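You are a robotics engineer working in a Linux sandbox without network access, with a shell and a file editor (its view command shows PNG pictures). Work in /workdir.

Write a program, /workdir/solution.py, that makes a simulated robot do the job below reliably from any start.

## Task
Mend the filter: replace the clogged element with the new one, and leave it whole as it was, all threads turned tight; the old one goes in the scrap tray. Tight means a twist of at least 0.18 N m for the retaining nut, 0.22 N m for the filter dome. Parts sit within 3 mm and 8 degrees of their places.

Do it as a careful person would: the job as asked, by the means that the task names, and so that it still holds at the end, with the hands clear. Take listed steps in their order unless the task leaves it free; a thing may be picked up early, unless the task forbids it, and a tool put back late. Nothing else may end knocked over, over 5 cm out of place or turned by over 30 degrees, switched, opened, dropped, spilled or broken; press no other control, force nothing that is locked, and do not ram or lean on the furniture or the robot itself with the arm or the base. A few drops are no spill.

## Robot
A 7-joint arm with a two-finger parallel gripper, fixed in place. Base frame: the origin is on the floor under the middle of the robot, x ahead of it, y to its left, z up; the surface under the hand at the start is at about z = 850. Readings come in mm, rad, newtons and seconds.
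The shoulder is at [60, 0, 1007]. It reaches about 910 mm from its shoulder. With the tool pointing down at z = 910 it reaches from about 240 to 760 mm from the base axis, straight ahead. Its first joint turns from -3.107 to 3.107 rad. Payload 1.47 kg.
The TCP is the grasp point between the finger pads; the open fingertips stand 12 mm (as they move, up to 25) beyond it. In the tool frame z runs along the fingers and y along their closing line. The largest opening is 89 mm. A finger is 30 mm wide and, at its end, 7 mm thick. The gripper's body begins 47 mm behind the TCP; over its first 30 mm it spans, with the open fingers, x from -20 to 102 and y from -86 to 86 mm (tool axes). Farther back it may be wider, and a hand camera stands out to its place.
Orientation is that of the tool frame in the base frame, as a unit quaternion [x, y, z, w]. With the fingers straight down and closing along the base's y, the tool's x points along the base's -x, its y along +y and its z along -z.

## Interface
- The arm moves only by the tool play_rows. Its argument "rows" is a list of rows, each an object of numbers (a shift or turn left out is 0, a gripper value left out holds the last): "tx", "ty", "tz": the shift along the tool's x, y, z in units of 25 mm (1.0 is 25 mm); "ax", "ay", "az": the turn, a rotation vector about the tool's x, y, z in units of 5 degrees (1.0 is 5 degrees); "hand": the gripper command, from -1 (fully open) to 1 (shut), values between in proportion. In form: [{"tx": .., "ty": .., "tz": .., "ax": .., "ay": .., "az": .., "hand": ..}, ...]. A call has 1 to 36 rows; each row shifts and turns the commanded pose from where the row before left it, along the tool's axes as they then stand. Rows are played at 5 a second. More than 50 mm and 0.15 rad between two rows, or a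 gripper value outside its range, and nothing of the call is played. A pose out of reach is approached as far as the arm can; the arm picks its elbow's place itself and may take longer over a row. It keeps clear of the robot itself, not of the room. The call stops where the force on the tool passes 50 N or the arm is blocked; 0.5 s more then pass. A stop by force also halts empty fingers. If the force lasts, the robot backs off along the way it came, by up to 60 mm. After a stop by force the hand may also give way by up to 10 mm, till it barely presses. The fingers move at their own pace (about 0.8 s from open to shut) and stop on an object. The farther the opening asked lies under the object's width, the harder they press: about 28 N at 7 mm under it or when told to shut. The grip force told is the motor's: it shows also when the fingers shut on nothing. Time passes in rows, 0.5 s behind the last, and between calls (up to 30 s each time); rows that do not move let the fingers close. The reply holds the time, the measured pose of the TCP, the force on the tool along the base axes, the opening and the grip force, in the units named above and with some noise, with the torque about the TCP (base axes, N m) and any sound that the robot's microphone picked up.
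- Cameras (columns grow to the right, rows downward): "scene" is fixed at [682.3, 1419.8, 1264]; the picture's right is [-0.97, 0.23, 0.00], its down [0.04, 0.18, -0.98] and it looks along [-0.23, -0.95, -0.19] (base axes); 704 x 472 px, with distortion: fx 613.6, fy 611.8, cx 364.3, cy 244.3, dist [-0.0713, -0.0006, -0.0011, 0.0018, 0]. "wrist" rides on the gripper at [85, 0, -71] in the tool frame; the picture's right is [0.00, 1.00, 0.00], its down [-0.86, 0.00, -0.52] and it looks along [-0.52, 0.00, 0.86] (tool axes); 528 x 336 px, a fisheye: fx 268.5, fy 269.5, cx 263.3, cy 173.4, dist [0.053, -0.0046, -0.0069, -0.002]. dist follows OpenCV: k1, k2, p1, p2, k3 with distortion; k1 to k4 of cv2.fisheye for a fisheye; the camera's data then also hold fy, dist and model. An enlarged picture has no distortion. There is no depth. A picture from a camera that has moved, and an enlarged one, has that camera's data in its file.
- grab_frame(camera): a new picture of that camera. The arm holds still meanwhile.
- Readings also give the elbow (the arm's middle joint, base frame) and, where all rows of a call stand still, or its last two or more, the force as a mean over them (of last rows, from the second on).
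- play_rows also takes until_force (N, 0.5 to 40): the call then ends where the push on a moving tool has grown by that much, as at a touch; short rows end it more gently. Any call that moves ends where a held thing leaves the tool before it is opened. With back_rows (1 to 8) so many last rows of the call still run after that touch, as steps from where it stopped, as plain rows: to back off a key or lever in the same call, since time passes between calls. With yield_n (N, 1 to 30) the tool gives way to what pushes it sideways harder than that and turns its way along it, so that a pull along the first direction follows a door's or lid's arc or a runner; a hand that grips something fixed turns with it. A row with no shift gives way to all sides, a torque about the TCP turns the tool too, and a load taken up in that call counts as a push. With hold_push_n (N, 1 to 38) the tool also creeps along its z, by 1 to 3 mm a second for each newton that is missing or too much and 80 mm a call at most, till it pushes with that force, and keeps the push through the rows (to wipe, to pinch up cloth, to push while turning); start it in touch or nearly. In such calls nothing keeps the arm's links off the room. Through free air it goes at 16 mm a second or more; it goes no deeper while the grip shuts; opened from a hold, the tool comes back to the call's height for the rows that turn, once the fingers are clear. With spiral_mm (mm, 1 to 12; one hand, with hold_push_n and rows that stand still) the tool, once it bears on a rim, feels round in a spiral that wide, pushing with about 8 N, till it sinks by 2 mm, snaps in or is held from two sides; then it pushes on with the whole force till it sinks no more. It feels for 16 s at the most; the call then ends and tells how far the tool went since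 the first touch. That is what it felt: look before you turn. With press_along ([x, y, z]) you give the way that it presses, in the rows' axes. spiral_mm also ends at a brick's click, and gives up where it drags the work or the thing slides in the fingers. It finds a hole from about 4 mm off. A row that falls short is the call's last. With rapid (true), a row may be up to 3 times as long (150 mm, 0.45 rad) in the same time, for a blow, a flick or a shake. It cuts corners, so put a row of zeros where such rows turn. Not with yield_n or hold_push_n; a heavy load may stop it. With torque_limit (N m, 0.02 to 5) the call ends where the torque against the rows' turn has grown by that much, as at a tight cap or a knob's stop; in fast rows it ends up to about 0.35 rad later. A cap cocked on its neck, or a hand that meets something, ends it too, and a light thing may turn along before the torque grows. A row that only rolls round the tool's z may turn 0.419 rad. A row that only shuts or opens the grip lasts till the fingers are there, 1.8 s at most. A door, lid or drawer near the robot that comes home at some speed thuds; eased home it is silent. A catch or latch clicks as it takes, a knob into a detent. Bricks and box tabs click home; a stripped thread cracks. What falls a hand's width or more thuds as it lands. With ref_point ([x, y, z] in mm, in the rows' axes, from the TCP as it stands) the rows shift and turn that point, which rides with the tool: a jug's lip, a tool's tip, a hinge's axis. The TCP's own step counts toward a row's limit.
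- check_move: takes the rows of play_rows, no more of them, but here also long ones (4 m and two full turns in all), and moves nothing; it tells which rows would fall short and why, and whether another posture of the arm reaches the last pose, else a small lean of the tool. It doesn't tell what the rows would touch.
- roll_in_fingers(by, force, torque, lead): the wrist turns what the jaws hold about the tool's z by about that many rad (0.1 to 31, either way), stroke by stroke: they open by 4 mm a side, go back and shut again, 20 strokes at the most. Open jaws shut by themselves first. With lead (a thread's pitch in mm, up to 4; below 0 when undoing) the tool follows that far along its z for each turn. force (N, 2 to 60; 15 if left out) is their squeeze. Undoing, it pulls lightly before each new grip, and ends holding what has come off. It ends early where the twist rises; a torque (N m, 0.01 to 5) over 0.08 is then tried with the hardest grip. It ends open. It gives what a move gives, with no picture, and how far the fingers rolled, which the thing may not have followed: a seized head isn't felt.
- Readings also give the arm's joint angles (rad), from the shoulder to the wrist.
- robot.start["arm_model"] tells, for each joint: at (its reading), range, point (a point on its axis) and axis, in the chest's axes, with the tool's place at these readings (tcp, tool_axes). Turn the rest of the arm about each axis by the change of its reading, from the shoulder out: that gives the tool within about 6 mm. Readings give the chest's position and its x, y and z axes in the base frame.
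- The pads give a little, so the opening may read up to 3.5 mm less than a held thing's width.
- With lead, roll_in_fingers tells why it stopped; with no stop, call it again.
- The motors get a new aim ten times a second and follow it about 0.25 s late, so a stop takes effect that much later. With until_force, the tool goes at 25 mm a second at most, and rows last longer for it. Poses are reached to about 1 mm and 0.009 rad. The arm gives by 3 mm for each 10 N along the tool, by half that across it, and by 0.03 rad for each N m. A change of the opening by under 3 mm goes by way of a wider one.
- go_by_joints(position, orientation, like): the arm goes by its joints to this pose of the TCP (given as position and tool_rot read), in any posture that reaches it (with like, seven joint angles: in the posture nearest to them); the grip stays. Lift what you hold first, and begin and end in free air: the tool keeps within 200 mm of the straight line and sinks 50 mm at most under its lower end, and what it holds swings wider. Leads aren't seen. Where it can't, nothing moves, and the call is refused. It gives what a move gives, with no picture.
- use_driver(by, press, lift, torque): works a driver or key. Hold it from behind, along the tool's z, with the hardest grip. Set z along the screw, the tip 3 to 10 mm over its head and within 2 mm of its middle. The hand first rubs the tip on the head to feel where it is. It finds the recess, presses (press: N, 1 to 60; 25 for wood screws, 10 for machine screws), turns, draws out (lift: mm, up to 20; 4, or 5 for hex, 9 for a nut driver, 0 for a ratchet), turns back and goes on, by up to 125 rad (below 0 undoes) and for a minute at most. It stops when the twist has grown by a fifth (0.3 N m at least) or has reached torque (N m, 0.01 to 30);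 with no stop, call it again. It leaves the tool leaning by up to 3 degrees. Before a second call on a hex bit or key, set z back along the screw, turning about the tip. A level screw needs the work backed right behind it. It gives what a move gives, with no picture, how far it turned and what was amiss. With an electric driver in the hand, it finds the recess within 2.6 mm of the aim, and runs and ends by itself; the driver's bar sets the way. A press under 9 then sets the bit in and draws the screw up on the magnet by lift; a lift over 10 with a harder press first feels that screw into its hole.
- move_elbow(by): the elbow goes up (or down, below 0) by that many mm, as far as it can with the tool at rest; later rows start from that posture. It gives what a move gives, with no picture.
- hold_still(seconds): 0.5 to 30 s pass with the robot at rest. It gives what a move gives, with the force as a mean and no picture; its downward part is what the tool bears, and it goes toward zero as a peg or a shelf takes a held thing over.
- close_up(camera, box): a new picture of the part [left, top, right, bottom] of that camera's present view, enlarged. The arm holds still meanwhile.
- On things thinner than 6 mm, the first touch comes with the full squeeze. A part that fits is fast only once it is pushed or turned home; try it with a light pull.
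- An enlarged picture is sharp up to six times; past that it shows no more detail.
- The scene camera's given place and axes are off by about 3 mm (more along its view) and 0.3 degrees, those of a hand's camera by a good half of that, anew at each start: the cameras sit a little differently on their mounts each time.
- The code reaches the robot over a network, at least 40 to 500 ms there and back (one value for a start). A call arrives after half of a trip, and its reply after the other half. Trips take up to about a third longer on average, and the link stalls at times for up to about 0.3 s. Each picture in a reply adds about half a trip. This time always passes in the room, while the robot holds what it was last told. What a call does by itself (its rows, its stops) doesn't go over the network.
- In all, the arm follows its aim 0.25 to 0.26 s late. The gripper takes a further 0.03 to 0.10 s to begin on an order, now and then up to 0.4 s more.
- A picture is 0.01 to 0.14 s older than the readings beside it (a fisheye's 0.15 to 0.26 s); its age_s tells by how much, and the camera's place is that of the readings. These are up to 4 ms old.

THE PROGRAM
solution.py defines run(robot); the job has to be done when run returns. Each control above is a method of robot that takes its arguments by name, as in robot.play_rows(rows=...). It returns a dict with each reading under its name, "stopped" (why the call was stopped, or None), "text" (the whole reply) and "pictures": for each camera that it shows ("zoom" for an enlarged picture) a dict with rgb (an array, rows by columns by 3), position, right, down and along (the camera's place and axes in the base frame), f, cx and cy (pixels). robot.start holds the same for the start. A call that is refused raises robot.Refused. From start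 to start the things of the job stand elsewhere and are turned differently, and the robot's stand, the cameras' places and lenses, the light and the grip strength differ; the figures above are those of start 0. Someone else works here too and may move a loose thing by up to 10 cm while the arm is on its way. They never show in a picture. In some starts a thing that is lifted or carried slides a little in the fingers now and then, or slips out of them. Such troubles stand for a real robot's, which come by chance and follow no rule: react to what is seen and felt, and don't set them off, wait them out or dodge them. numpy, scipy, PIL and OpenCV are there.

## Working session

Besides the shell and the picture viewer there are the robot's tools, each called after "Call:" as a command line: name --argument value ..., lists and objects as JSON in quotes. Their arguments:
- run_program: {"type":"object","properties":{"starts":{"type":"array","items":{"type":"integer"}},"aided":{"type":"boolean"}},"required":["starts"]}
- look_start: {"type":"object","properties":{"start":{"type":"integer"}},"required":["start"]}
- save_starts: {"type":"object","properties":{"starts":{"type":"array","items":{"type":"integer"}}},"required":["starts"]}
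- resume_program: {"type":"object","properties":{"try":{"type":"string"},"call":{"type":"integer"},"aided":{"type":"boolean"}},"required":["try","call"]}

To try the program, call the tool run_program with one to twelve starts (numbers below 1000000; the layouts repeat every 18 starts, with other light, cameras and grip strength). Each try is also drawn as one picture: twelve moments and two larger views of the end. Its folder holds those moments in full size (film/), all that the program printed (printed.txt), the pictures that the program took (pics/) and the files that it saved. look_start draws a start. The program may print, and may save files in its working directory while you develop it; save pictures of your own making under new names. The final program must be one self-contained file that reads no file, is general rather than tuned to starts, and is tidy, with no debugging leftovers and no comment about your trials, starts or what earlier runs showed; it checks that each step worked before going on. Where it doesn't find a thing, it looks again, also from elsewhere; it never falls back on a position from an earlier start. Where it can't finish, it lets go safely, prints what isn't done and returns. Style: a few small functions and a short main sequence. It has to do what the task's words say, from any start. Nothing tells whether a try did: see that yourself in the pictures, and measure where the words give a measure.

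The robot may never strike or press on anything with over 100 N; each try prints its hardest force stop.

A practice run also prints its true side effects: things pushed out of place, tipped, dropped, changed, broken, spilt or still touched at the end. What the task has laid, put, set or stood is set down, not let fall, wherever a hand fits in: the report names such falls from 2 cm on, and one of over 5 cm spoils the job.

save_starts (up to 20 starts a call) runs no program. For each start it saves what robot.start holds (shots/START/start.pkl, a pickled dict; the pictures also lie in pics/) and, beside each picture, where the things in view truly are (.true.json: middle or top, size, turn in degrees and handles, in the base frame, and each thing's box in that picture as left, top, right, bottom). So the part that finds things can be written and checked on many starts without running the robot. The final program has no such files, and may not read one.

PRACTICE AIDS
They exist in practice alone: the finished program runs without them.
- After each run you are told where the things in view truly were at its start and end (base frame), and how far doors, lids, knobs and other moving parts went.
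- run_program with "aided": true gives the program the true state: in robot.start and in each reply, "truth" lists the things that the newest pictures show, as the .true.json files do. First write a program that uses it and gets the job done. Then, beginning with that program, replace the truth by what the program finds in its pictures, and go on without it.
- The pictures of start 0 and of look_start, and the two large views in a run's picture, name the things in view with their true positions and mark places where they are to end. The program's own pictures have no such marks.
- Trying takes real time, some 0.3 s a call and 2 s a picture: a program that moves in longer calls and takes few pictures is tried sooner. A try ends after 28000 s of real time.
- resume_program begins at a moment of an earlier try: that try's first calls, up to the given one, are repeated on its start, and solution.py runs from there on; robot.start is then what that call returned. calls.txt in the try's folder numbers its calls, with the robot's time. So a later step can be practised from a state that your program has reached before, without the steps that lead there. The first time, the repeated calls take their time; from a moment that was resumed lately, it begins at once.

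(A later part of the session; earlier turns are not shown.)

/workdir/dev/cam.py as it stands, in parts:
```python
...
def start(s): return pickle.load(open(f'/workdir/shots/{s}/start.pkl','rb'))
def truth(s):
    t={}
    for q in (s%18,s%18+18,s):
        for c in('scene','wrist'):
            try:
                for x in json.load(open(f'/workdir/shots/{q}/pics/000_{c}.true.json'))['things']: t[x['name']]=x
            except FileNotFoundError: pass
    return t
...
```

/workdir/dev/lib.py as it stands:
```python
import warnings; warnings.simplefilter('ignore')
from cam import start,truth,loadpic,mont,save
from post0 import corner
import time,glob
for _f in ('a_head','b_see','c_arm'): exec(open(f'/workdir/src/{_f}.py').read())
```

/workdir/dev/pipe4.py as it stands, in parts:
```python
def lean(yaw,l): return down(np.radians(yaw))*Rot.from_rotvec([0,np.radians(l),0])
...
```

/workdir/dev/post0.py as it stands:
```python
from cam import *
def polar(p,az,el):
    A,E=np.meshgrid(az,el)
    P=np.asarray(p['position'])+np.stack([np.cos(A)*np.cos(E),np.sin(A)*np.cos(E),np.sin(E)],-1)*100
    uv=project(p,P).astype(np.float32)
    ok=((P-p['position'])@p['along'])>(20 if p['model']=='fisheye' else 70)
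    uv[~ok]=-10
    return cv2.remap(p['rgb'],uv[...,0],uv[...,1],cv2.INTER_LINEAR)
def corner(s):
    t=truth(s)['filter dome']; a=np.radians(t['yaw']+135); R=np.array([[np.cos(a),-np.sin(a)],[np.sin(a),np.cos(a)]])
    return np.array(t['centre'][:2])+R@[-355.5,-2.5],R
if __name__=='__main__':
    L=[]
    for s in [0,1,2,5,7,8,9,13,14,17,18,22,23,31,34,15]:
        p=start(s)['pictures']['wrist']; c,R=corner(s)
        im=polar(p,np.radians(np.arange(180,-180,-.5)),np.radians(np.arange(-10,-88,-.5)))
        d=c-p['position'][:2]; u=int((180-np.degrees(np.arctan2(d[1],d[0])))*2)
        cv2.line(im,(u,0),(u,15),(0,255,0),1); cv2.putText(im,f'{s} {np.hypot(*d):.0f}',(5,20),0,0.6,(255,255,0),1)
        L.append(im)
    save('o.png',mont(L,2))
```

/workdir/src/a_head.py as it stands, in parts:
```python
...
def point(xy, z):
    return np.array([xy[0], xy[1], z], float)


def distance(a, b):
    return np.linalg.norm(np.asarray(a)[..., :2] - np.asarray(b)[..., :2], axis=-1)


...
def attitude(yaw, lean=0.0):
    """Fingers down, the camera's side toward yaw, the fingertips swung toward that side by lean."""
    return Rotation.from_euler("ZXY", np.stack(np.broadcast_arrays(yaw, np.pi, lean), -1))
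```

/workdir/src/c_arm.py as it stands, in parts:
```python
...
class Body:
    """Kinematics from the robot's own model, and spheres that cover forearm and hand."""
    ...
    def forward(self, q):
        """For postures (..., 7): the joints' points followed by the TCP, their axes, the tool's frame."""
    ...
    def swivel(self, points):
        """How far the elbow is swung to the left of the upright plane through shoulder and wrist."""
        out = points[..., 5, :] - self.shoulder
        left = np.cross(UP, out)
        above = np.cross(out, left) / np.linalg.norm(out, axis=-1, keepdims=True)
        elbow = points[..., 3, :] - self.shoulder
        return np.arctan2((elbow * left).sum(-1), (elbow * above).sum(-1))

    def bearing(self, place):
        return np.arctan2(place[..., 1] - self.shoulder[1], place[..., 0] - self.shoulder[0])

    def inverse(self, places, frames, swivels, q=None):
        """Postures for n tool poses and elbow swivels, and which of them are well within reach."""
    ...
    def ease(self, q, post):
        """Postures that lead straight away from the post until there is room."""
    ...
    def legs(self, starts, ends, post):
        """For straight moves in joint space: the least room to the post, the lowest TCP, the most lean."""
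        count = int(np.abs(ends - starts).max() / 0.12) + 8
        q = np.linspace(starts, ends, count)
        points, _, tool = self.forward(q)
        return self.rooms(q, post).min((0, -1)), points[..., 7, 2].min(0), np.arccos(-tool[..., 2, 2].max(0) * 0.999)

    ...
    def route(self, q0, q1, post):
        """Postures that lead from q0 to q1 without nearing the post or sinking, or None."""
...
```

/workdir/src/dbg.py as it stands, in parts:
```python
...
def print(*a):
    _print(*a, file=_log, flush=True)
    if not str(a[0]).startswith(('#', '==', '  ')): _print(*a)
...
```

```bash
cd /workdir/dev; python - <<'E'
from lib import *
np.set_printoptions(precision=2,suppress=True,linewidth=200)
Q=np.array([start(s)['joint angles'] for s in range(72)])
print(Q.min(0),Q.max(0))
for s in range(72):
    st=start(s); b=Body(st); q=Q[s]; P=np.array(st['position']); po=corner(s)[0]
    if abs(q[4])>0.8 or abs(q[2])>0.9 or b.bearing(P)>b.bearing(point(po,0)) and s%18!=14: print(s,q,P,po.round(),'sw %.2f'%b.swivel(b.forward(q)[0]))
E
grep -n "" ../runs/020_start0/calls.txt | sed -n '1p'; grep -n -B2 -A1 '== tighten' ../runs/020_start0/log.txt | cut -c1-150; grep -B4 -m1 '== unscrew' -A7 ../runs/020_start0/log.txt | cut -c1-150 | tail -5;  grep -A8 '== unscrew ret' ../runs/020_start0/log.txt | cut -c1-150
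```

```text
[-1.92 -0.86 -1.27  0.87 -2.69 -1.65 -2.74] [2.46 0.66 1.96 1.99 0.66 2.18 2.52]
1 [ 0.19  0.46  1.44  1.42 -0.46  1.65 -1.56] [ 214.1  489.3 1115.4] [140. 322.] sw -0.60
7 [ 0.11  0.52  1.53  1.43 -0.53  1.67 -1.56] [ 235.9  479.3 1115.6] [140. 322.] sw -0.69
8 [ 1.16 -0.51  0.23  1.9   0.11  1.74 -1.77] [  80.   310.4 1173.2] [104. 428.] sw 0.22
9 [ 0.56  0.66  1.86  1.28 -0.7   1.98 -0.97] [  10.3  463.  1190.8] [ 68. 322.] sw -1.05
17 [ 0.16  0.49  1.48  1.31 -0.5   1.75 -1.61] [ 246.8  473.4 1144.9] [174. 288.] sw -0.68
18 [ 0.61  0.56  1.42  0.87 -0.64  2.08 -1.49] [ 179.5  481.3 1227.9] [140. 322.] sw -0.89
22 [ 2.46 -0.24 -1.27  1.67 -0.23  1.54 -1.93] [ 299.7  391.4 1114.9] [210. 252.] sw -0.32
29 [ 1.36 -0.59 -0.91  1.66 -0.47  1.84 -2.74] [ 442.4  -21.6 1179.1] [ 34. 288.] sw -0.82
34 [ 1.52 -0.45  0.01  1.79  0.    1.8  -1.61] [  71.9  312.1 1200.3] [104. 428.] sw 0.01
40 [ 1.32 -0.46  0.06  1.77  0.03  1.83 -1.77] [ 109.2  301.3 1208.6] [210. 252.] sw 0.06
46 [ 0.23  0.44  1.39  1.33 -0.43  1.71 -1.61] [ 224.   484.8 1139.6] [140. 322.] sw -0.58
48 [-0.25  0.57  1.96  1.33 -0.58  1.97 -1.62] [ 271.9  374.7 1211.2] [174. 288.] sw -0.93
51 [ 1.44 -0.34  0.02  1.71  0.01  1.77 -1.69] [  97.6  345.8 1198.1] [210. 322.] sw 0.01
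53 [ 1.54 -0.81 -0.91  1.97 -0.62  1.71 -2.42] [ 431.7   40.8 1096. ] [174. 288.] sw -1.00
54 [-0.79 -0.46  1.8   1.37 -2.69 -1.65  1.07] [  91.6  380.5 1115.1] [140. 322.] sw 0.58
61 [-1.92 -0.69  1.01  1.51  0.62  1.96  2.38] [ 455.7  -82.1 1193.7] [140. 322.] sw 1.05
65 [ 0.05  0.32  1.76  1.48 -0.32  1.72 -1.37] [  82.2  455.7 1166.2] [ 34. 288.] sw -0.47
70 [ 1.52 -0.5   0.01  1.96  0.01  1.69 -1.61] [  69.9  312.7 1158.4] [104. 428.] sw 0.01
1:1 1.7 s play_rows
336-#240 play1  t513.4 [494.5, 325.3, 961.0] y163 l[3 4] F[0.54, 1.19, 0.24] T0.04 o30.6 g28.0 j7 -2.18 sw -0.03 room 132 
337-#241 play21 {'torque_limit': 0.2} t514.7 [494.7, 325.3, 960.9] y158 l[3 4] F[0.2, 1.7, 0.3] T-0.14 o30.6 g27.6 j7 -2.09 sw -0.03 room 132 stopped 
338:== tighten retaining nut
339-#242 play2  t515.8 [494.7, 325.3, 960.9] y156 l[5 3] F[1.4, 1.2, 0.2] T0.19 o30.6 g28.0 j7 -2.07 sw -0.03 room 132 
--
414-#295 play1  t613.0 [495.0, 325.3, 941.0] y163 l[-4  1] F[0.28, 0.3, 0.25] T0.0 o52.6 g28.0 j7 -2.02 sw -0.25 room 176 
415-#296 play21 {'torque_limit': 0.2} t617.8 [494.8, 325.6, 939.7] y-95 l[0 0] F[0.1, 0.4, 0.8] T-0.25 o52.6 g28.0 j7 2.33 sw -0.05 room 136 stopped i
416:== tighten filter dome
417-#297 play2  t618.9 [494.8, 325.6, 939.7] y-96 l[0 0] F[0.2, -0.2, -0.2] T0.33 o52.6 g28.0 j7 2.34 sw -0.04 room 136 
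#33 play17 {'until_force': 4} t57.5 [494.7, 325.4, 940.1] y-89 l[-1  1] F[-0.7, 0.3, -0.4] T0.01 o69.9 g0.1 j7 2.19 sw 0.01 room 125 
#34 play5  t59.2 [494.7, 325.3, 940.2] y-89 l[-1  1] F[-0.12, -0.17, -0.07] T-0.01 o69.9 g0.2 j7 2.19 sw 0.01 room 125 
#35 play1  t61.1 [495.0, 325.3, 940.4] y-89 l[1 1] F[0.26, 0.04, 0.13] T-0.01 o52.8 g27.0 j7 2.19 sw 0.01 room 125 
#36 play14 {'torque_limit': 1.5} t64.7 [494.9, 325.2, 941.8] y-179 l[2 0] F[-0.3, 0.2, -3.0] T-0.01 o52.8 g27.6 j7 -2.40 sw -0.15 room 157 
#37 play5  t66.4 [494.9, 325.1, 941.8] y-179 l[2 0] F[2.83, 3.06, -6.82] T0.03 o52.8 g27.8 j7 -2.40 sw -0.15 room 156 
== unscrew retaining nut
#74 play1  t152.8 [367.9, 354.4, 1003.9] y161 l[ 4 -3] F[-0.32, -0.08, -0.09] T0.02 o46.2 g0.1 j7 -1.69 sw -0.38 room 102 
#75 go_b0  t158.3 [495.1, 324.6, 1003.3] y-89 l[-1  1] F[0.3, 0.5, -0.6] T0.0 o46.2 g0.0 j7 2.41 sw -0.35 room 185 
#76 play12 {'until_force': 4} t161.5 [492.7, 324.4, 960.9] y-89 l[3 0] F[0.5, 0.5, 0.3] T0.02 o46.2 g0.1 j7 2.44 sw -0.34 room 187 
#77 play2  t162.6 [495.2, 324.8, 962.3] y-89 l[3 0] F[-0.1, -0.5, 0.1] T-0.01 o46.2 g0.1 j7 2.44 sw -0.34 room 188 
#78 play2  t163.8 [495.1, 324.8, 962.2] y-89 l[3 0] F[-0.7, 0.5, -0.2] T0.0 o46.2 g0.0 j7 2.44 sw -0.34 room 188 
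#79 play2  t165.0 [493.6, 325.3, 962.0] y-89 l[-7  1] F[1.6, 0.5, 0.1] T-0.03 o46.2 g0.1 j7 2.43 sw -0.35 room 188 
#80 play2  t166.1 [494.2, 325.1, 961.9] y-89 l[3 0] F[0.0, 0.6, 0.7] T0.02 o46.2 g0.1 j7 2.43 sw -0.34 room 187 
#81 play5  t167.8 [494.1, 325.2, 961.9] y-89 l[3 0] F[-0.02, 0.02, -0.02] T-0.02 o46.2 g0.1 j7 2.43 sw -0.34 room 187 
```

```bash
cd /workdir; grep -A10 '== unscrew ret' runs/020_start0/log.txt | tail -2 | cut -c1-120; cat > solution.py <<'E'
import numpy as np
from scipy.spatial.transform import Rotation
def run(robot):
    o=robot.start["opening"]; name="filter dome" if o>45 else "retaining nut"
    def step(a):
        r=robot.play_rows(rows=[{"az":float(np.degrees(a)/5),"hand":1},{"hand":1},{"hand":1}])
        R=Rotation.from_quat(r["tool_rot"]).as_matrix(); y=[t["yaw"] for t in r["truth"] if t["name"]==name]
        return "%.0f/%s/%.2f"%(np.degrees(np.arctan2(R[1,0],R[0,0])),"%.0f"%y[0] if y else "-",r["wrist_torque"][2])
    if robot.start["t"]>400:
        print("on",*[step(0.035) for _ in range(8 if o<45 else 5)])
        robot.play_rows(rows=[{"hand":1-2*(o+12)/89}]); robot.play_rows(rows=[{"hand":1}])
    print("off",*[step(-0.02) for _ in range(26)])
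E
```

```text
#82 play1  t169.2 [494.7, 325.2, 962.0] y-89 l[3 0] F[1.36, 0.57, 0.36] T0.04 o30.5 g27.9 j7 2.43 sw -0.34 room 188 
#83 play14 {'torque_limit': 1.5} t172.7 [494.8, 325.4, 962.8] y-179 l[4 0] F[0.5, 2.0, -0.7] T-0.02 o30.5 g27.8 j7 -1.88
```

Call:
resume_program --try "020_start0" --call 35 --aided true

```text
start 0: the program ran to its end; ended at 95 s after 26 calls; force stops 0; side effects: vac dome is still touched; picture: runs/021_start0/film.png
truly, at the start (base frame, mm): new element middle [459.0, 417.0, 870.0], turned 35.0 degrees; retaining nut middle [495.0, 325.0, 943.0], turned -135.0 degrees; filter dome middle [495.0, 325.0, 922.0], turned -135.0 degrees; clogged element middle [495.0, 325.0, 916.0], turned -135.0 degrees; vac scrap top [414.0, 216.0, 854.0], turned -135.0 degrees
truly, at the end (base frame, mm): new element middle [459.0, 417.0, 870.0], turned 35.0 degrees; retaining nut middle [495.0, 325.0, 943.0], turned -135.0 degrees; filter dome middle [495.0, 325.0, 922.0], turned -105.0 degrees; clogged element middle [495.0, 325.0, 916.0], turned -135.0 degrees; vac scrap top [414.0, 216.0, 854.0], turned -135.0 degrees; scrap tray middle [414.0, 216.0, 864.0], turned -135.0 degrees; leaflet middle [622.0, 150.0, 983.0], turned -143.0 degrees
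off -89/-135/-0.40 -88/-134/-0.41 -86/-132/-0.39 -85/-131/-0.38 -84/-130/-0.40 -83/-129/-0.43 -82/-128/-0.38 -81/-127/-0.34 -80/-125/-0.37 -78/-124/-0.33 -77/-123/-0.30 -76/-122/-0.28 -75/-121/-0.25 -74/-120/-0.24 -73/-118/-0.21 -71/-117/-0.22 -70/-116/-0.21 -69/-114/-0.15 -68/-113/-0.18 -67/-112/-0.16 -65/-111/-0.12 -64/-110/-0.10 -63/-109/-0.05 -62/-108/-0.06 -61/-106/-0.06 -60/-105/-0.06
```

Call:
resume_program --try "020_start0" --call 82 --aided true

```text
start 0: the program ran to its end; ended at 202 s after 26 calls; force stops 0; side effects: vac nut is still touched; picture: runs/022_start0/film.png
truly, at the start (base frame, mm): new element middle [459.0, 417.0, 870.0], turned 35.0 degrees; retaining nut middle [495.0, 325.0, 943.0], turned -135.0 degrees; filter dome middle [495.0, 325.0, 922.0], turned -135.0 degrees; clogged element middle [495.0, 325.0, 916.0], turned -135.0 degrees; vac scrap top [414.0, 216.0, 854.0], turned -135.0 degrees
truly, at the end (base frame, mm): new element middle [459.0, 417.0, 870.0], turned 35.0 degrees; retaining nut middle [495.0, 325.0, 944.0], turned -106.0 degrees; filter dome middle [368.0, 355.0, 888.0], turned 116.0 degrees; clogged element middle [495.0, 325.0, 916.0], turned -135.0 degrees; vac scrap top [414.0, 216.0, 854.0], turned -135.0 degrees; scrap tray middle [414.0, 216.0, 864.0], turned -135.0 degrees; leaflet middle [622.0, 150.0, 983.0], turned -143.0 degrees
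off -88/-134/-0.11 -87/-133/-0.13 -86/-132/-0.08 -85/-131/-0.14 -83/-130/-0.10 -83/-129/-0.10 -81/-128/-0.11 -80/-127/-0.09 -79/-126/-0.03 -78/-125/-0.03 -77/-123/-0.02 -76/-122/-0.07 -74/-121/-0.06 -73/-120/-0.03 -72/-119/-0.04 -70/-117/0.00 -69/-116/-0.05 -69/-116/-0.03 -67/-114/0.02 -66/-113/-0.02 -65/-112/-0.03 -64/-111/-0.01 -63/-110/-0.04 -62/-109/0.03 -60/-107/-0.03 -59/-106/-0.03
```

Call:
resume_program --try "020_start0" --call 241 --aided true

```text
start 0: the program ran to its end; ended at 561 s after 36 calls; force stops 0; side effects: vac nut is still touched; picture: runs/023_start0/film.png
truly, at the start (base frame, mm): new element middle [459.0, 417.0, 870.0], turned 35.0 degrees; retaining nut middle [495.0, 325.0, 943.0], turned -135.0 degrees; filter dome middle [495.0, 325.0, 922.0], turned -135.0 degrees; clogged element middle [495.0, 325.0, 916.0], turned -135.0 degrees; vac scrap top [414.0, 216.0, 854.0], turned -135.0 degrees
truly, at the end (base frame, mm): new element middle [495.0, 326.0, 916.0], turned 26.0 degrees; retaining nut middle [495.0, 325.0, 943.0], turned 121.0 degrees; filter dome middle [368.0, 355.0, 888.0], turned 116.0 degrees; clogged element middle [415.0, 218.0, 874.0], turned -141.0 degrees; vac scrap top [414.0, 216.0, 854.0], turned -135.0 degrees; scrap tray middle [414.0, 216.0, 864.0], turned -135.0 degrees; leaflet middle [622.0, 150.0, 983.0], turned -143.0 degrees
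on 155/107/0.11 153/106/0.11 151/104/0.25 149/103/0.17 147/102/0.25 145/100/0.23 143/99/0.21 141/97/0.40
off 141/97/-0.06 143/98/-0.20 144/98/-0.26 145/98/-0.26 146/98/-0.18 147/99/-0.26 148/100/-0.22 149/101/-0.19 151/102/-0.32 152/103/-0.31 153/104/-0.30 154/105/-0.11 155/106/-0.17 157/107/-0.24 158/108/-0.24 159/109/-0.03 160/111/-0.07 161/112/-0.16 162/113/-0.15 163/114/-0.09 165/115/-0.14 166/116/-0.06 167/117/-0.09 168/119/-0.02 169/120/-0.10 170/121/-0.05
```

Call:
resume_program --try "020_start0" --call 296 --aided true

```text
start 0: the program ran to its end; ended at 659 s after 33 calls; force stops 0; side effects: vac dome is still touched; picture: runs/024_start0/film.png
truly, at the start (base frame, mm): new element middle [459.0, 417.0, 870.0], turned 35.0 degrees; retaining nut middle [495.0, 325.0, 943.0], turned -135.0 degrees; filter dome middle [495.0, 325.0, 922.0], turned -135.0 degrees; clogged element middle [495.0, 325.0, 916.0], turned -135.0 degrees; vac scrap top [414.0, 216.0, 854.0], turned -135.0 degrees
truly, at the end (base frame, mm): new element middle [495.0, 326.0, 916.0], turned 25.0 degrees; retaining nut middle [495.0, 325.0, 943.0], turned 97.0 degrees; filter dome middle [495.0, 325.0, 924.0], turned -167.0 degrees; clogged element middle [415.0, 218.0, 874.0], turned -141.0 degrees; vac scrap top [414.0, 216.0, 854.0], turned -135.0 degrees; scrap tray middle [414.0, 216.0, 864.0], turned -135.0 degrees; leaflet middle [622.0, 150.0, 983.0], turned -143.0 degrees
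on -109/171/0.04 -111/169/0.03 -113/167/0.03 -115/165/0.07 -117/163/0.03
off -116/164/0.00 -115/165/-0.05 -114/166/-0.03 -113/167/0.02 -112/169/0.00 -110/170/-0.04 -109/171/-0.05 -108/172/-0.07 -107/173/-0.05 -106/174/-0.05 -105/176/-0.04 -104/177/-0.05 -103/178/-0.04 -101/179/-0.05 -100/-180/-0.07 -99/-179/-0.05 -98/-178/-0.01 -96/-176/-0.06 -96/-175/-0.06 -94/-174/-0.03 -93/-173/-0.05 -92/-172/-0.04 -91/-170/-0.04 -90/-169/-0.06 -89/-168/-0.04 -87/-167/-0.02
```

```bash
cd /workdir/dev; cat > t54.py <<'E'
from lib import *
np.set_printoptions(precision=2,suppress=True,linewidth=200)
import sys
for s in map(int,sys.argv[1:]):
    st=start(s); b=Body(st); post=[(*corner(s)[0],30,3000)]; q=np.array(st['joint angles'])
    e=b.ease(q,post); q0=e[-1] if e else q
    f=np.array(truth(s)['filter dome']['centre'][:2]); sh=b.shoulder[:2]; perch=point(sh+(f-sh)*min(.9,540/distance(f,sh)),1171)
    for turn in (-1.4,1.4):
        q1,ok=b.inverse(perch[None],attitude(np.array([b.bearing(perch)+turn])).as_matrix(),np.zeros(1)); q1=q1[0]
        o=[]
        for k in range(5):
            t0=time.time(); r=b.route(q0,q1,post)
            if r is None: o.append('None'); continue
            P=np.array([q0]+r); room,low,lean=b.legs(P[:-1],P[1:],post)
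            o.append('%d legs len %.1f room %.0f lean %.1f (%.0fs)'%(len(r),np.linalg.norm(np.diff(P,axis=0),axis=1).sum(),room.min(),lean.max(),time.time()-t0))
        print(s,turn,o)
    print(P)
E
python t54.py 54 61
```

```text
54 -1.4 ['4 legs len 10.3 room 21 lean 2.0 (1s)', '3 legs len 9.9 room 22 lean 2.0 (2s)', '3 legs len 7.9 room 22 lean 2.0 (1s)', '4 legs len 8.3 room 22 lean 1.9 (0s)', '3 legs len 7.9 room 22 lean 2.0 (1s)']
54 1.4 ['3 legs len 10.2 room 22 lean 2.0 (1s)', '3 legs len 8.7 room 22 lean 1.9 (1s)', '4 legs len 8.9 room 22 lean 2.0 (1s)', '4 legs len 8.9 room 19 lean 2.0 (1s)', '4 legs len 8.7 room 22 lean 1.9 (1s)']
[[-0.75 -0.49  1.83  1.35 -2.68 -1.62  1.07]
 [ 1.89 -0.64 -0.01  1.92 -0.    1.86 -1.89]
 [ 1.2  -0.85  0.01  1.95  0.01  2.03 -2.2 ]
 [ 0.88 -0.76 -0.05  1.87 -0.04  2.03 -1.93]
 [ 0.64  0.11  0.    1.32 -0.    1.71 -1.4 ]]
61 -1.4 ['1 legs len 3.1 room 85 lean 0.2 (0s)', '1 legs len 3.1 room 85 lean 0.2 (0s)', '1 legs len 3.1 room 85 lean 0.2 (0s)', '1 legs len 3.1 room 85 lean 0.2 (0s)', '1 legs len 3.1 room 85 lean 0.2 (0s)']
61 1.4 ['1 legs len 4.8 room 85 lean 0.2 (0s)', '1 legs len 4.8 room 85 lean 0.2 (0s)', '1 legs len 4.8 room 85 lean 0.2 (0s)', '1 legs len 4.8 room 85 lean 0.2 (0s)', '1 legs len 4.8 room 85 lean 0.2 (0s)']
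[[-1.92 -0.69  1.01  1.51  0.62  1.96  2.38]
 [ 0.64  0.11  0.    1.32 -0.    1.71 -1.4 ]]
```

```bash
cd /workdir/runs; grep -A60 '== put_on new' 020_start7/log.txt | head -32 | cut -c1-190; for s in 2 5 7; do grep -B3 -A3 '== slid' 020_start$s/log.txt | grep -v '==\|close_up' | cut -c1-110 | grep -v '^--' ; done | head -70
```

```text
== put_on new element
#175 play9  t349.1 [343.8, 364.9, 995.6] y-61 l[4 2] F[-0.3, 0.4, 0.0] T0.03 o31.2 g27.6 j7 2.19 sw -0.30 room 88 
      TRUTH new element [344.0, 365.0, 981.0] tilt 0
#176 go_b0  t350.8 [495.2, 325.9, 995.7] y-76 l[-2  1] F[-0.6, -0.4, 0.1] T-0.02 o31.2 g28.3 j7 2.19 sw -0.35 room 190 
      TRUTH new element [495.0, 326.0, 981.0] tilt 0
== slid new element
#177 close_up
  -> fit_rings new element foot [495.14 325.94 960.9 ] d [ 1.2 -0.8] fit 0.72
  -> slid new element False
#178 play2  t351.9 [495.2, 325.9, 984.8] y-76 l[-2  1] F[-0.1, -0.3, 0.5] T0.01 o31.2 g28.1 j7 2.19 sw -0.36 room 191 
#179 play31 {'until_force': 4} t354.9 [494.8, 326.0, 967.9] y-76 l[-2  1] F[0.2, 0.4, 1.5] T0.02 o31.2 g27.6 j7 2.20 sw -0.35 room 192 stopped in row 12: the force on the tool changed by as 
      TRUTH new element [495.0, 326.0, 953.0] tilt 0
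#180 play22 {'until_force': 4} t355.9 [494.8, 325.9, 967.6] y-76 l[-2  1] F[-0.1, -0.2, -0.3] T-0.01 o31.2 g28.0 j7 2.20 sw -0.35 room 192 stopped in row 3: the force on the tool changed by 
  -> put_on new element False
== park new element
== free_spot
  -> free_spot [600.35 310.78]
#181 play3  t357.1 [494.7, 325.3, 996.4] y-76 l[-2  1] F[-0.1, 0.4, 0.7] T-0.01 o31.2 g28.4 j7 2.18 sw -0.34 room 188 
      TRUTH new element [495.0, 326.0, 982.0] tilt 0
#182 go_b0  t375.3 [611.1, 161.4, 1053.5] y-134 l[ 62 -13] F[-0.1, 0.3, -1.6] T-0.02 o31.2 g27.8 j7 2.68 sw -0.07 room 208 
      TRUTH new element [612.0, 161.0, 1039.0] tilt 4
#183 go_b0  t377.3 [601.0, 309.8, 996.9] y-128 l[-4 -2] F[-0.8, 0.0, 0.0] T-0.03 o31.2 g28.0 j7 2.75 sw 0.00 room 152 
      TRUTH new element [601.0, 310.0, 982.0] tilt 0
#184 grab_frame
  -> is_free True
== set_down new element
#185 play21 {'until_force': 4} t382.9 [598.1, 311.3, 900.2] y-128 l[5 3] F[-0.5, -0.5, -0.6] T0.02 o31.2 g27.9 j7 2.75 sw 0.01 room 150 
      TRUTH new element [598.0, 311.0, 885.0] tilt 0
#186 play14 {'until_force': 4} t385.6 [601.6, 311.3, 884.7] y-128 l[5 3] F[0.4, 0.2, -0.1] T0.03 o31.2 g28.1 j7 2.75 sw 0.01 room 149 stopped in row 11: the force on the tool changed by as m
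      TRUTH new element [602.0, 311.0, 870.0] tilt 0
#187 play6 {'until_force': 4} t386.8 [601.3, 310.9, 884.8] y-128 l[ 1 -2] F[-0.1, -0.9, 0.2] T0.01 o31.2 g28.2 j7 2.75 sw 0.01 room 149 stopped in row 3: the force on the tool changed by as 
#188 play1  t387.9 [601.4, 311.0, 884.7] y-128 l[ 3 -1] F[-0.02, 0.3, -0.08] T-0.01 o47.7 g0.1 j7 2.75 sw 0.01 room 149 
      TRUTH new element [601.0, 518.0, 981.0] tilt 0
#211 go_b0  t446.8 [561.7, 322.4, 995.7] y33 l[209 134] F[0.8, 0.0, 0.1] T0.03 o31.6 g27.6 j7 -0.00 sw -0.00 r
      TRUTH new element [566.0, 325.0, 982.0] tilt 0
  -> fit_rings new element foot [565.09 324.56 962.11] d [0.2 0.2] fit 0.52
  -> slid new element False
      TRUTH retaining nut [598.0, 208.0, 970.0] tilt 0
#234 go_b0  t486.4 [566.0, 325.0, 988.3] y159 l[0 0] F[-0.6, -0.8, -0.2] T0.01 o30.0 g28.1 j7 -2.20 sw 0.00 ro
      TRUTH retaining nut [566.0, 325.0, 970.0] tilt 0
  -> fit_rings retaining nut foot [566.17 324.93 962.5 ] d [-1.4  1.2] fit 0.74
  -> slid retaining nut True
      TRUTH retaining nut [523.0, 435.0, 970.0] tilt 0
#258 go_b0  t527.8 [565.6, 325.1, 988.8] y159 l[0 0] F[0.2, 1.0, 0.3] T0.02 o30.6 g28.1 j7 -2.20 sw -0.00 room
      TRUTH retaining nut [565.0, 325.0, 970.0] tilt 0
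  -> fit_rings retaining nut foot [565.77 325.03 962.5 ] d [-0.8 -0.2] fit 0.73
  -> slid retaining nut False
      TRUTH filter dome [529.0, 293.0, 1044.0] tilt 5
#333 go_b0  t678.4 [565.2, 325.8, 1018.3] y159 l[4 1] F[-0.1, -0.4, -1.3] T0.0 o52.9 g27.3 j7 -2.20 sw -0.00 r
      TRUTH filter dome [565.0, 326.0, 1001.0] tilt 0
  -> fit_rings filter dome foot [565.79 325.73 962.9 ] d [ 0.4 -0.8] fit 0.57
  -> slid filter dome False
      TRUTH new element [243.0, 415.0, 983.0] tilt 0
#155 go_b0  t355.4 [425.4, 325.2, 996.3] y87 l[-3  0] F[0.1, 0.0, 0.3] T-0.04 o31.4 g27.5 j7 -0.56 sw -0.32 ro
      TRUTH new element [425.0, 325.0, 983.0] tilt 0
  -> fit_rings new element foot [425.31 325.36 962.7 ] d [ 0. -2.] fit 0.60
  -> slid new element False
      TRUTH retaining nut [516.0, 406.0, 970.0] tilt 0
#179 go_b0  t415.0 [423.9, 326.0, 987.8] y168 l[-2  0] F[0.8, 0.7, -0.3] T0.03 o30.3 g27.8 j7 -2.20 sw -0.00 r
      TRUTH retaining nut [425.0, 326.0, 970.0] tilt 0
  -> fit_rings retaining nut foot [423.88 326.   961.9 ] d [ 1.4 -0.2] fit 0.70
  -> slid retaining nut True
      TRUTH retaining nut [366.0, 230.0, 968.0] tilt 0
#197 go_b0  t456.5 [424.4, 326.4, 988.5] y168 l[4 0] F[0.4, -0.1, 0.0] T-0.04 o30.3 g28.3 j7 -2.19 sw -0.00 ro
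      TRUTH retaining nut [425.0, 326.0, 969.0] tilt 0
  -> fit_rings retaining nut foot [424.76 326.33 962.  ] d [ 0.6 -0.2] fit 0.70
  -> slid retaining nut False
      TRUTH filter dome [421.0, 453.0, 1000.0] tilt 0
#269 go_b0  t604.4 [424.5, 325.9, 1018.0] y168 l[ 2 -4] F[0.7, -0.4, -0.6] T-0.01 o52.7 g27.8 j7 -2.19 sw -0.0
      TRUTH filter dome [424.0, 326.0, 1000.0] tilt 0
  -> fit_rings filter dome foot [425.08 325.56 962.2 ] d [0.2 0.4] fit 0.53
  -> slid filter dome False
      TRUTH new element [344.0, 365.0, 981.0] tilt 0
#176 go_b0  t350.8 [495.2, 325.9, 995.7] y-76 l[-2  1] F[-0.6, -0.4, 0.1] T-0.02 o31.2 g28.3 j7 2.19 sw -0.35 
      TRUTH new element [495.0, 326.0, 981.0] tilt 0
  -> fit_rings new element foot [495.14 325.94 960.9 ] d [ 1.2 -0.8] fit 0.72
  -> slid new element False
      TRUTH new element [601.0, 312.0, 983.0] tilt 0
#201 go_b0  t409.1 [494.7, 325.2, 995.6] y-121 l[-3  5] F[-0.3, -0.6, -0.6] T0.02 o31.2 g28.0 j7 2.75 sw -0.00
      TRUTH new element [494.0, 324.0, 981.0] tilt 0
  -> fit_rings new element foot [494.44 325.12 961.3 ] d [ 0.2 -0.6] fit 0.52
  -> slid new element False
      TRUTH retaining nut [543.0, 217.0, 971.0] tilt 0
#240 go_b0  t465.9 [495.2, 325.9, 988.2] y163 l[4 1] F[0.1, 0.5, 0.0] T0.0 o30.3 g27.8 j7 -2.19 sw -0.01 room 
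      TRUTH retaining nut [495.0, 326.0, 970.0] tilt 0
  -> fit_rings retaining nut foot [495.44 325.89 962.4 ] d [-0.6  1.2] fit 0.76
  -> slid retaining nut True
      TRUTH retaining nut [384.0, 374.0, 971.0] tilt 0
#261 go_b0  t507.7 [495.7, 325.7, 987.7] y163 l[-1  6] F[-0.2, 0.5, -0.3] T-0.02 o30.3 g27.5 j7 -1.99 sw -0.34
      TRUTH retaining nut [495.0, 326.0, 970.0] tilt 0
  -> fit_rings retaining nut foot [495.73 325.84 962.1 ] d [-0.4  0. ] fit 0.76
  -> slid retaining nut False
      TRUTH filter dome [481.0, 449.0, 998.0] tilt 0
#336 go_b0  t645.3 [495.5, 325.0, 1018.0] y163 l[-2  2] F[0.9, 0.2, -0.7] T-0.04 o52.8 g27.4 j7 -2.20 sw -0.01
      TRUTH filter dome [495.0, 325.0, 999.0] tilt 0
  -> fit_rings filter dome foot [495.32 325.16 961.3 ] d [ 2.  -0.2] fit 0.61
  -> slid filter dome True
      TRUTH filter dome [384.0, 373.0, 1000.0] tilt 0
#362 go_b0  t686.8 [496.1, 325.9, 1018.1] y163 l[-1 -4] F[0.4, -0.5, -0.5] T0.02 o52.6 g27.0 j7 -1.99 sw -0.35
      TRUTH filter dome [496.0, 326.0, 1000.0] tilt 0
  -> fit_rings filter dome foot [496.12 325.66 962.  ] d [0.6 0. ] fit 0.60
  -> slid filter dome False
```

```bash
cd /workdir; grep -A7 -- '-> slid' runs/020_start0/log.txt | grep -v TRUTH | cut -c1-130; cat > solution.py <<'E'
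import numpy as np
from scipy.spatial.transform import Rotation
def run(robot):
    o=robot.start["opening"]; z0=robot.start["position"][2]; p0=np.array(robot.start["position"])
    name="filter dome" if o>45 else "retaining nut" if z0<980 else "new element"
    S={"r":robot.start}
    def play(rows,show=None,**k):
        r=S["r"]=robot.play_rows(rows=[dict(x,hand=1) for x in rows],**k)
        if show:
            x=[l[:200] for l in r["text"].split("\n") if l.strip() and not l.startswith(("chest", "elbow", "joints allow", "t:", "position", "tool_rot", "force", "mean force", "wrist_t", "opening", "gripper_f", "joint ang", "stops so", "hardest"))]
            print(show,r["t"],(np.array(r["position"])-p0).round(1),r["force"],[(t["centre"],t["tilt"]) for t in r["truth"] if t["name"]==name],x if "spiral_mm" in k else "")
    def to(p,n=3,**k):
        d=Rotation.from_quat(S["r"]["tool_rot"]).inv().apply(p-np.array(S["r"]["position"]))/25/n
        play([dict(tx=d[0],ty=d[1],tz=d[2])]*n+[{}],**k)
    for off in (0,0),(2,0),(0,-3):
        p=p0+[*off,0]; to(p); to(p)
        to(p-[0,0,60],30,until_force=4,show="touch%s"%(off,))
        play([{}]*3,show=" spiral",hold_push_n=8,spiral_mm=4)
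        to(np.r_[S["r"]["position"][:2],z0],12)
E
```

```text
  -> slid new element False
#177 play2  t367.7 [494.0, 324.5, 983.7] y59 l[6 1] F[1.0, -0.3, 0.2] T0.0 o31.7 g27.6 j7 -0.39 sw 0.00 room 126 
#178 play30 {'until_force': 4} t370.7 [494.3, 324.8, 966.8] y59 l[ 5 -1] F[-0.2, 0.0, -0.1] T-0.01 o31.7 g27.7 j7 -0.39 sw 0.00 ro
#179 play22 {'until_force': 4} t375.8 [494.9, 324.1, 930.2] y59 l[-1  2] F[-0.5, 0.4, -0.4] T0.01 o31.7 g27.5 j7 -0.40 sw 0.00 roo
#180 play4 {'until_force': 4} t377.4 [494.9, 324.3, 930.3] y59 l[-3  1] F[-0.8, 0.1, 0.5] T0.03 o31.7 g27.7 j7 -0.40 sw 0.00 room 
--
  -> slid retaining nut False
#199 play2  t414.0 [494.5, 324.3, 975.2] y163 l[4 1] F[-0.2, -0.2, -0.9] T-0.02 o30.5 g27.9 j7 -2.19 sw -0.01 room 129 
#200 play2  t415.1 [494.5, 325.4, 975.7] y163 l[ 1 -8] F[-0.4, 1.2, -0.2] T0.0 o30.5 g28.1 j7 -2.19 sw -0.01 room 128 
#201 play2  t416.3 [494.5, 324.1, 974.7] y163 l[-4  3] F[-0.6, 0.1, 0.0] T-0.02 o30.5 g28.1 j7 -2.20 sw -0.01 room 130 
#202 play2  t417.4 [493.8, 325.6, 975.6] y163 l[5 3] F[0.3, 0.5, 0.8] T0.0 o30.5 g27.8 j7 -2.19 sw -0.01 room 128 
#203 play2  t418.5 [494.6, 325.4, 974.8] y163 l[-5 -5] F[0.0, 0.3, -0.8] T-0.03 o30.5 g27.6 j7 -2.19 sw -0.01 room 129 
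#204 play10 {'until_force': 4} t420.3 [494.8, 325.4, 967.4] y163 l[-4  1] F[2.7, 1.3, 0.7] T0.01 o30.5 g27.9 j7 -2.19 sw -0.01 roo
--
  -> slid filter dome False
#270 play2  t558.1 [493.8, 325.4, 1016.6] y163 l[-2 -2] F[0.1, 0.2, 0.5] T0.0 o52.9 g27.2 j7 -1.99 sw -0.34 room 182 
#271 play2  t559.3 [493.7, 324.1, 1017.1] y163 l[ 6 -3] F[-0.3, -0.9, -1.1] T0.0 o52.9 g27.7 j7 -1.99 sw -0.33 room 180 
#272 play2  t560.4 [495.1, 324.9, 1018.3] y163 l[-2 -2] F[-0.3, 0.5, -0.7] T0.01 o52.9 g27.2 j7 -1.99 sw -0.34 room 182 
#273 play2  t561.5 [494.2, 325.1, 1018.2] y163 l[-2 -2] F[0.4, -0.7, -0.3] T0.01 o52.9 g27.7 j7 -1.99 sw -0.34 room 182 
#274 play17 {'until_force': 4} t565.7 [494.9, 324.9, 956.4] y163 l[7 3] F[-0.2, 0.0, -0.1] T0.02 o52.9 g27.3 j7 -1.97 sw -0.34 roo
#275 play2  t566.8 [494.3, 325.1, 957.4] y163 l[-3 -4] F[-0.1, 0.5, -0.3] T0.0 o52.9 g27.9 j7 -1.96 sw -0.35 room 189 
```

Call:
resume_program --try "020_start0" --call 177 --aided true

```text
start 0: the program ran to its end; ended at 425 s after 15 calls; force stops 0; side effects: vac element is still touched; picture: runs/025_start0/film.png
truly, at the start (base frame, mm): new element middle [459.0, 417.0, 870.0], turned 35.0 degrees; retaining nut middle [495.0, 325.0, 943.0], turned -135.0 degrees; filter dome middle [495.0, 325.0, 922.0], turned -135.0 degrees; clogged element middle [495.0, 325.0, 916.0], turned -135.0 degrees; vac scrap top [414.0, 216.0, 854.0], turned -135.0 degrees
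truly, at the end (base frame, mm): new element middle [495.0, 325.0, 968.0], turned 25.0 degrees; retaining nut middle [594.0, 314.0, 857.0], turned 75.0 degrees; filter dome middle [368.0, 355.0, 888.0], turned 116.0 degrees; clogged element middle [415.0, 218.0, 874.0], turned -141.0 degrees; scrap tray middle [414.0, 216.0, 864.0], turned -135.0 degrees; leaflet middle [622.0, 150.0, 983.0], turned -143.0 degrees
touch(0, 0) 370.1 [  0.    1.2 -16.4] [-0.3, 0.0, 0.3] [([495.0, 326.0, 953.0], 0)] 
 spiral 389.6 [ -0.5  -0.1 -53.1] [11.1, 7.6, 6.0] [([495.0, 325.0, 916.0], 0)] ['the tool went since the first touch: [-0.7, -1.1, 0.0]']
touch(2, 0) 398.7 [  2.9  -1.  -14.3] [-1.4, -0.3, 0.6] [([498.0, 324.0, 955.0], 0)] 
 spiral 407.0 [  0.2   0.8 -53.3] [-0.3, -0.6, 1.1] [([495.0, 326.0, 916.0], 0)] ['the tool went since the first touch: [-3.3, 1.2, -39.0]', 'stopped in row 3: it sank and bears again, or is held from two sides; the commanded pose is now the measured one']
touch(0, -3) 416.2 [  0.8  -3.3 -14.3] [-0.9, -0.6, 0.2] [([496.0, 322.0, 955.0], 0)] 
 spiral 421.5 [  0.4   0.3 -53.1] [0.1, 0.4, 0.6] [([495.0, 325.0, 916.0], 0)] ['the tool went since the first touch: [-0.6, 2.6, -38.8]', 'stopped in row 3: it sank and bears again, or is held from two sides; the commanded pose is now the measured one']
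```

Call:
resume_program --try "020_start0" --call 203 --aided true

```text
start 0: the program ran to its end; ended at 487 s after 15 calls; force stops 0; side effects: vac nut is still touched; picture: runs/026_start0/film.png
truly, at the start (base frame, mm): new element middle [459.0, 417.0, 870.0], turned 35.0 degrees; retaining nut middle [495.0, 325.0, 943.0], turned -135.0 degrees; filter dome middle [495.0, 325.0, 922.0], turned -135.0 degrees; clogged element middle [495.0, 325.0, 916.0], turned -135.0 degrees; vac scrap top [414.0, 216.0, 854.0], turned -135.0 degrees
truly, at the end (base frame, mm): new element middle [495.0, 326.0, 916.0], turned 26.0 degrees; retaining nut middle [495.0, 325.0, 949.0], turned 111.0 degrees; filter dome middle [368.0, 355.0, 888.0], turned 116.0 degrees; clogged element middle [415.0, 218.0, 874.0], turned -141.0 degrees; vac scrap top [414.0, 216.0, 854.0], turned -135.0 degrees; scrap tray middle [414.0, 216.0, 864.0], turned -135.0 degrees; leaflet middle [622.0, 150.0, 983.0], turned -143.0 degrees
touch(0, 0) 419.8 [ 0.4 -0.3 -6.6] [0.0, -0.6, 0.0] [([495.0, 325.0, 949.0], 0)] 
 spiral 437.1 [ 0.6 -0.1 -7.9] [-9.9, -7.1, 9.4] [([495.0, 325.0, 949.0], 0)] ['the tool went since the first touch: [0.2, 0.2, -1.4]']
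touch(2, 0) 445.1 [ 1.5 -0.2 -3.8] [-4.2, -1.7, -4.5] [([495.0, 325.0, 949.0], 0)] 
 spiral 457.4 [ 1.  -0.3 -4.9] [-1.8, -0.7, -4.0] [([495.0, 325.0, 949.0], 0)] ['the tool went since the first touch: [-0.6, -0.1, -1.2]', 'stopped in row 3: it sank and bears again, or is held from two sides; the commanded pose is now the measured one']
touch(0, -3) 465.8 [-0.1  0.2 -0.5] [-0.7, -0.3, -3.0] [([495.0, 325.0, 949.0], 0)] 
 spiral 483.1 [-0.2 -0.3 -2.3] [-3.6, 9.3, 9.0] [([495.0, 325.0, 949.0], 0)] ['the tool went since the first touch: [0.0, -0.4, -1.8]']
```

Call:
resume_program --try "020_start0" --call 275 --aided true

```text
start 0: the program ran to its end; ended at 618 s after 15 calls; force stops 0; side effects: vac dome is still touched; picture: runs/027_start0/film.png
truly, at the start (base frame, mm): new element middle [459.0, 417.0, 870.0], turned 35.0 degrees; retaining nut middle [495.0, 325.0, 943.0], turned -135.0 degrees; filter dome middle [495.0, 325.0, 922.0], turned -135.0 degrees; clogged element middle [495.0, 325.0, 916.0], turned -135.0 degrees; vac scrap top [414.0, 216.0, 854.0], turned -135.0 degrees
truly, at the end (base frame, mm): new element middle [495.0, 326.0, 916.0], turned 25.0 degrees; retaining nut middle [495.0, 325.0, 943.0], turned 97.0 degrees; filter dome middle [494.0, 328.0, 942.0], turned 117.0 degrees; clogged element middle [415.0, 218.0, 874.0], turned -141.0 degrees; vac scrap top [414.0, 216.0, 854.0], turned -135.0 degrees; scrap tray middle [414.0, 216.0, 864.0], turned -135.0 degrees; leaflet middle [622.0, 150.0, 983.0], turned -143.0 degrees
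touch(0, 0) 568.3 [ 0.3  0.7 -6. ] [-0.2, -0.7, 0.4] [([491.0, 326.0, 934.0], 0)] 
 spiral 573.3 [  3.7  -0.3 -11.6] [0.7, -0.8, 0.1] [([495.0, 325.0, 928.0], 0)] ['the tool went since the first touch: [3.6, -1.3, -5.6]', 'stopped in row 3: it sank and bears again, or is held from two sides; the commanded pose is now the measured one']
touch(2, 0) 581.8 [ 3.   0.1 -8.5] [1.7, -0.8, -0.5] [([494.0, 326.0, 931.0], 0)] 
 spiral 599.4 [  2.5  -0.7 -11.4] [7.3, -1.9, 6.5] [([494.0, 325.0, 928.0], 1)] ['the tool went since the first touch: [-0.5, -0.9, 0.2]']
touch(0, -3) 607.8 [-1.  -2.4 -6.9] [-1.1, 0.1, -0.2] [([490.0, 324.0, 933.0], 4)] 
 spiral 614.5 [  4.4  -0.3 -12.1] [1.2, -1.5, -1.9] [([495.0, 325.0, 928.0], 0)] ['the tool went since the first touch: [4.9, 0.8, -4.0]', 'stopped in row 3: it sank and bears again, or is held from two sides; the commanded pose is now the measured one']
```

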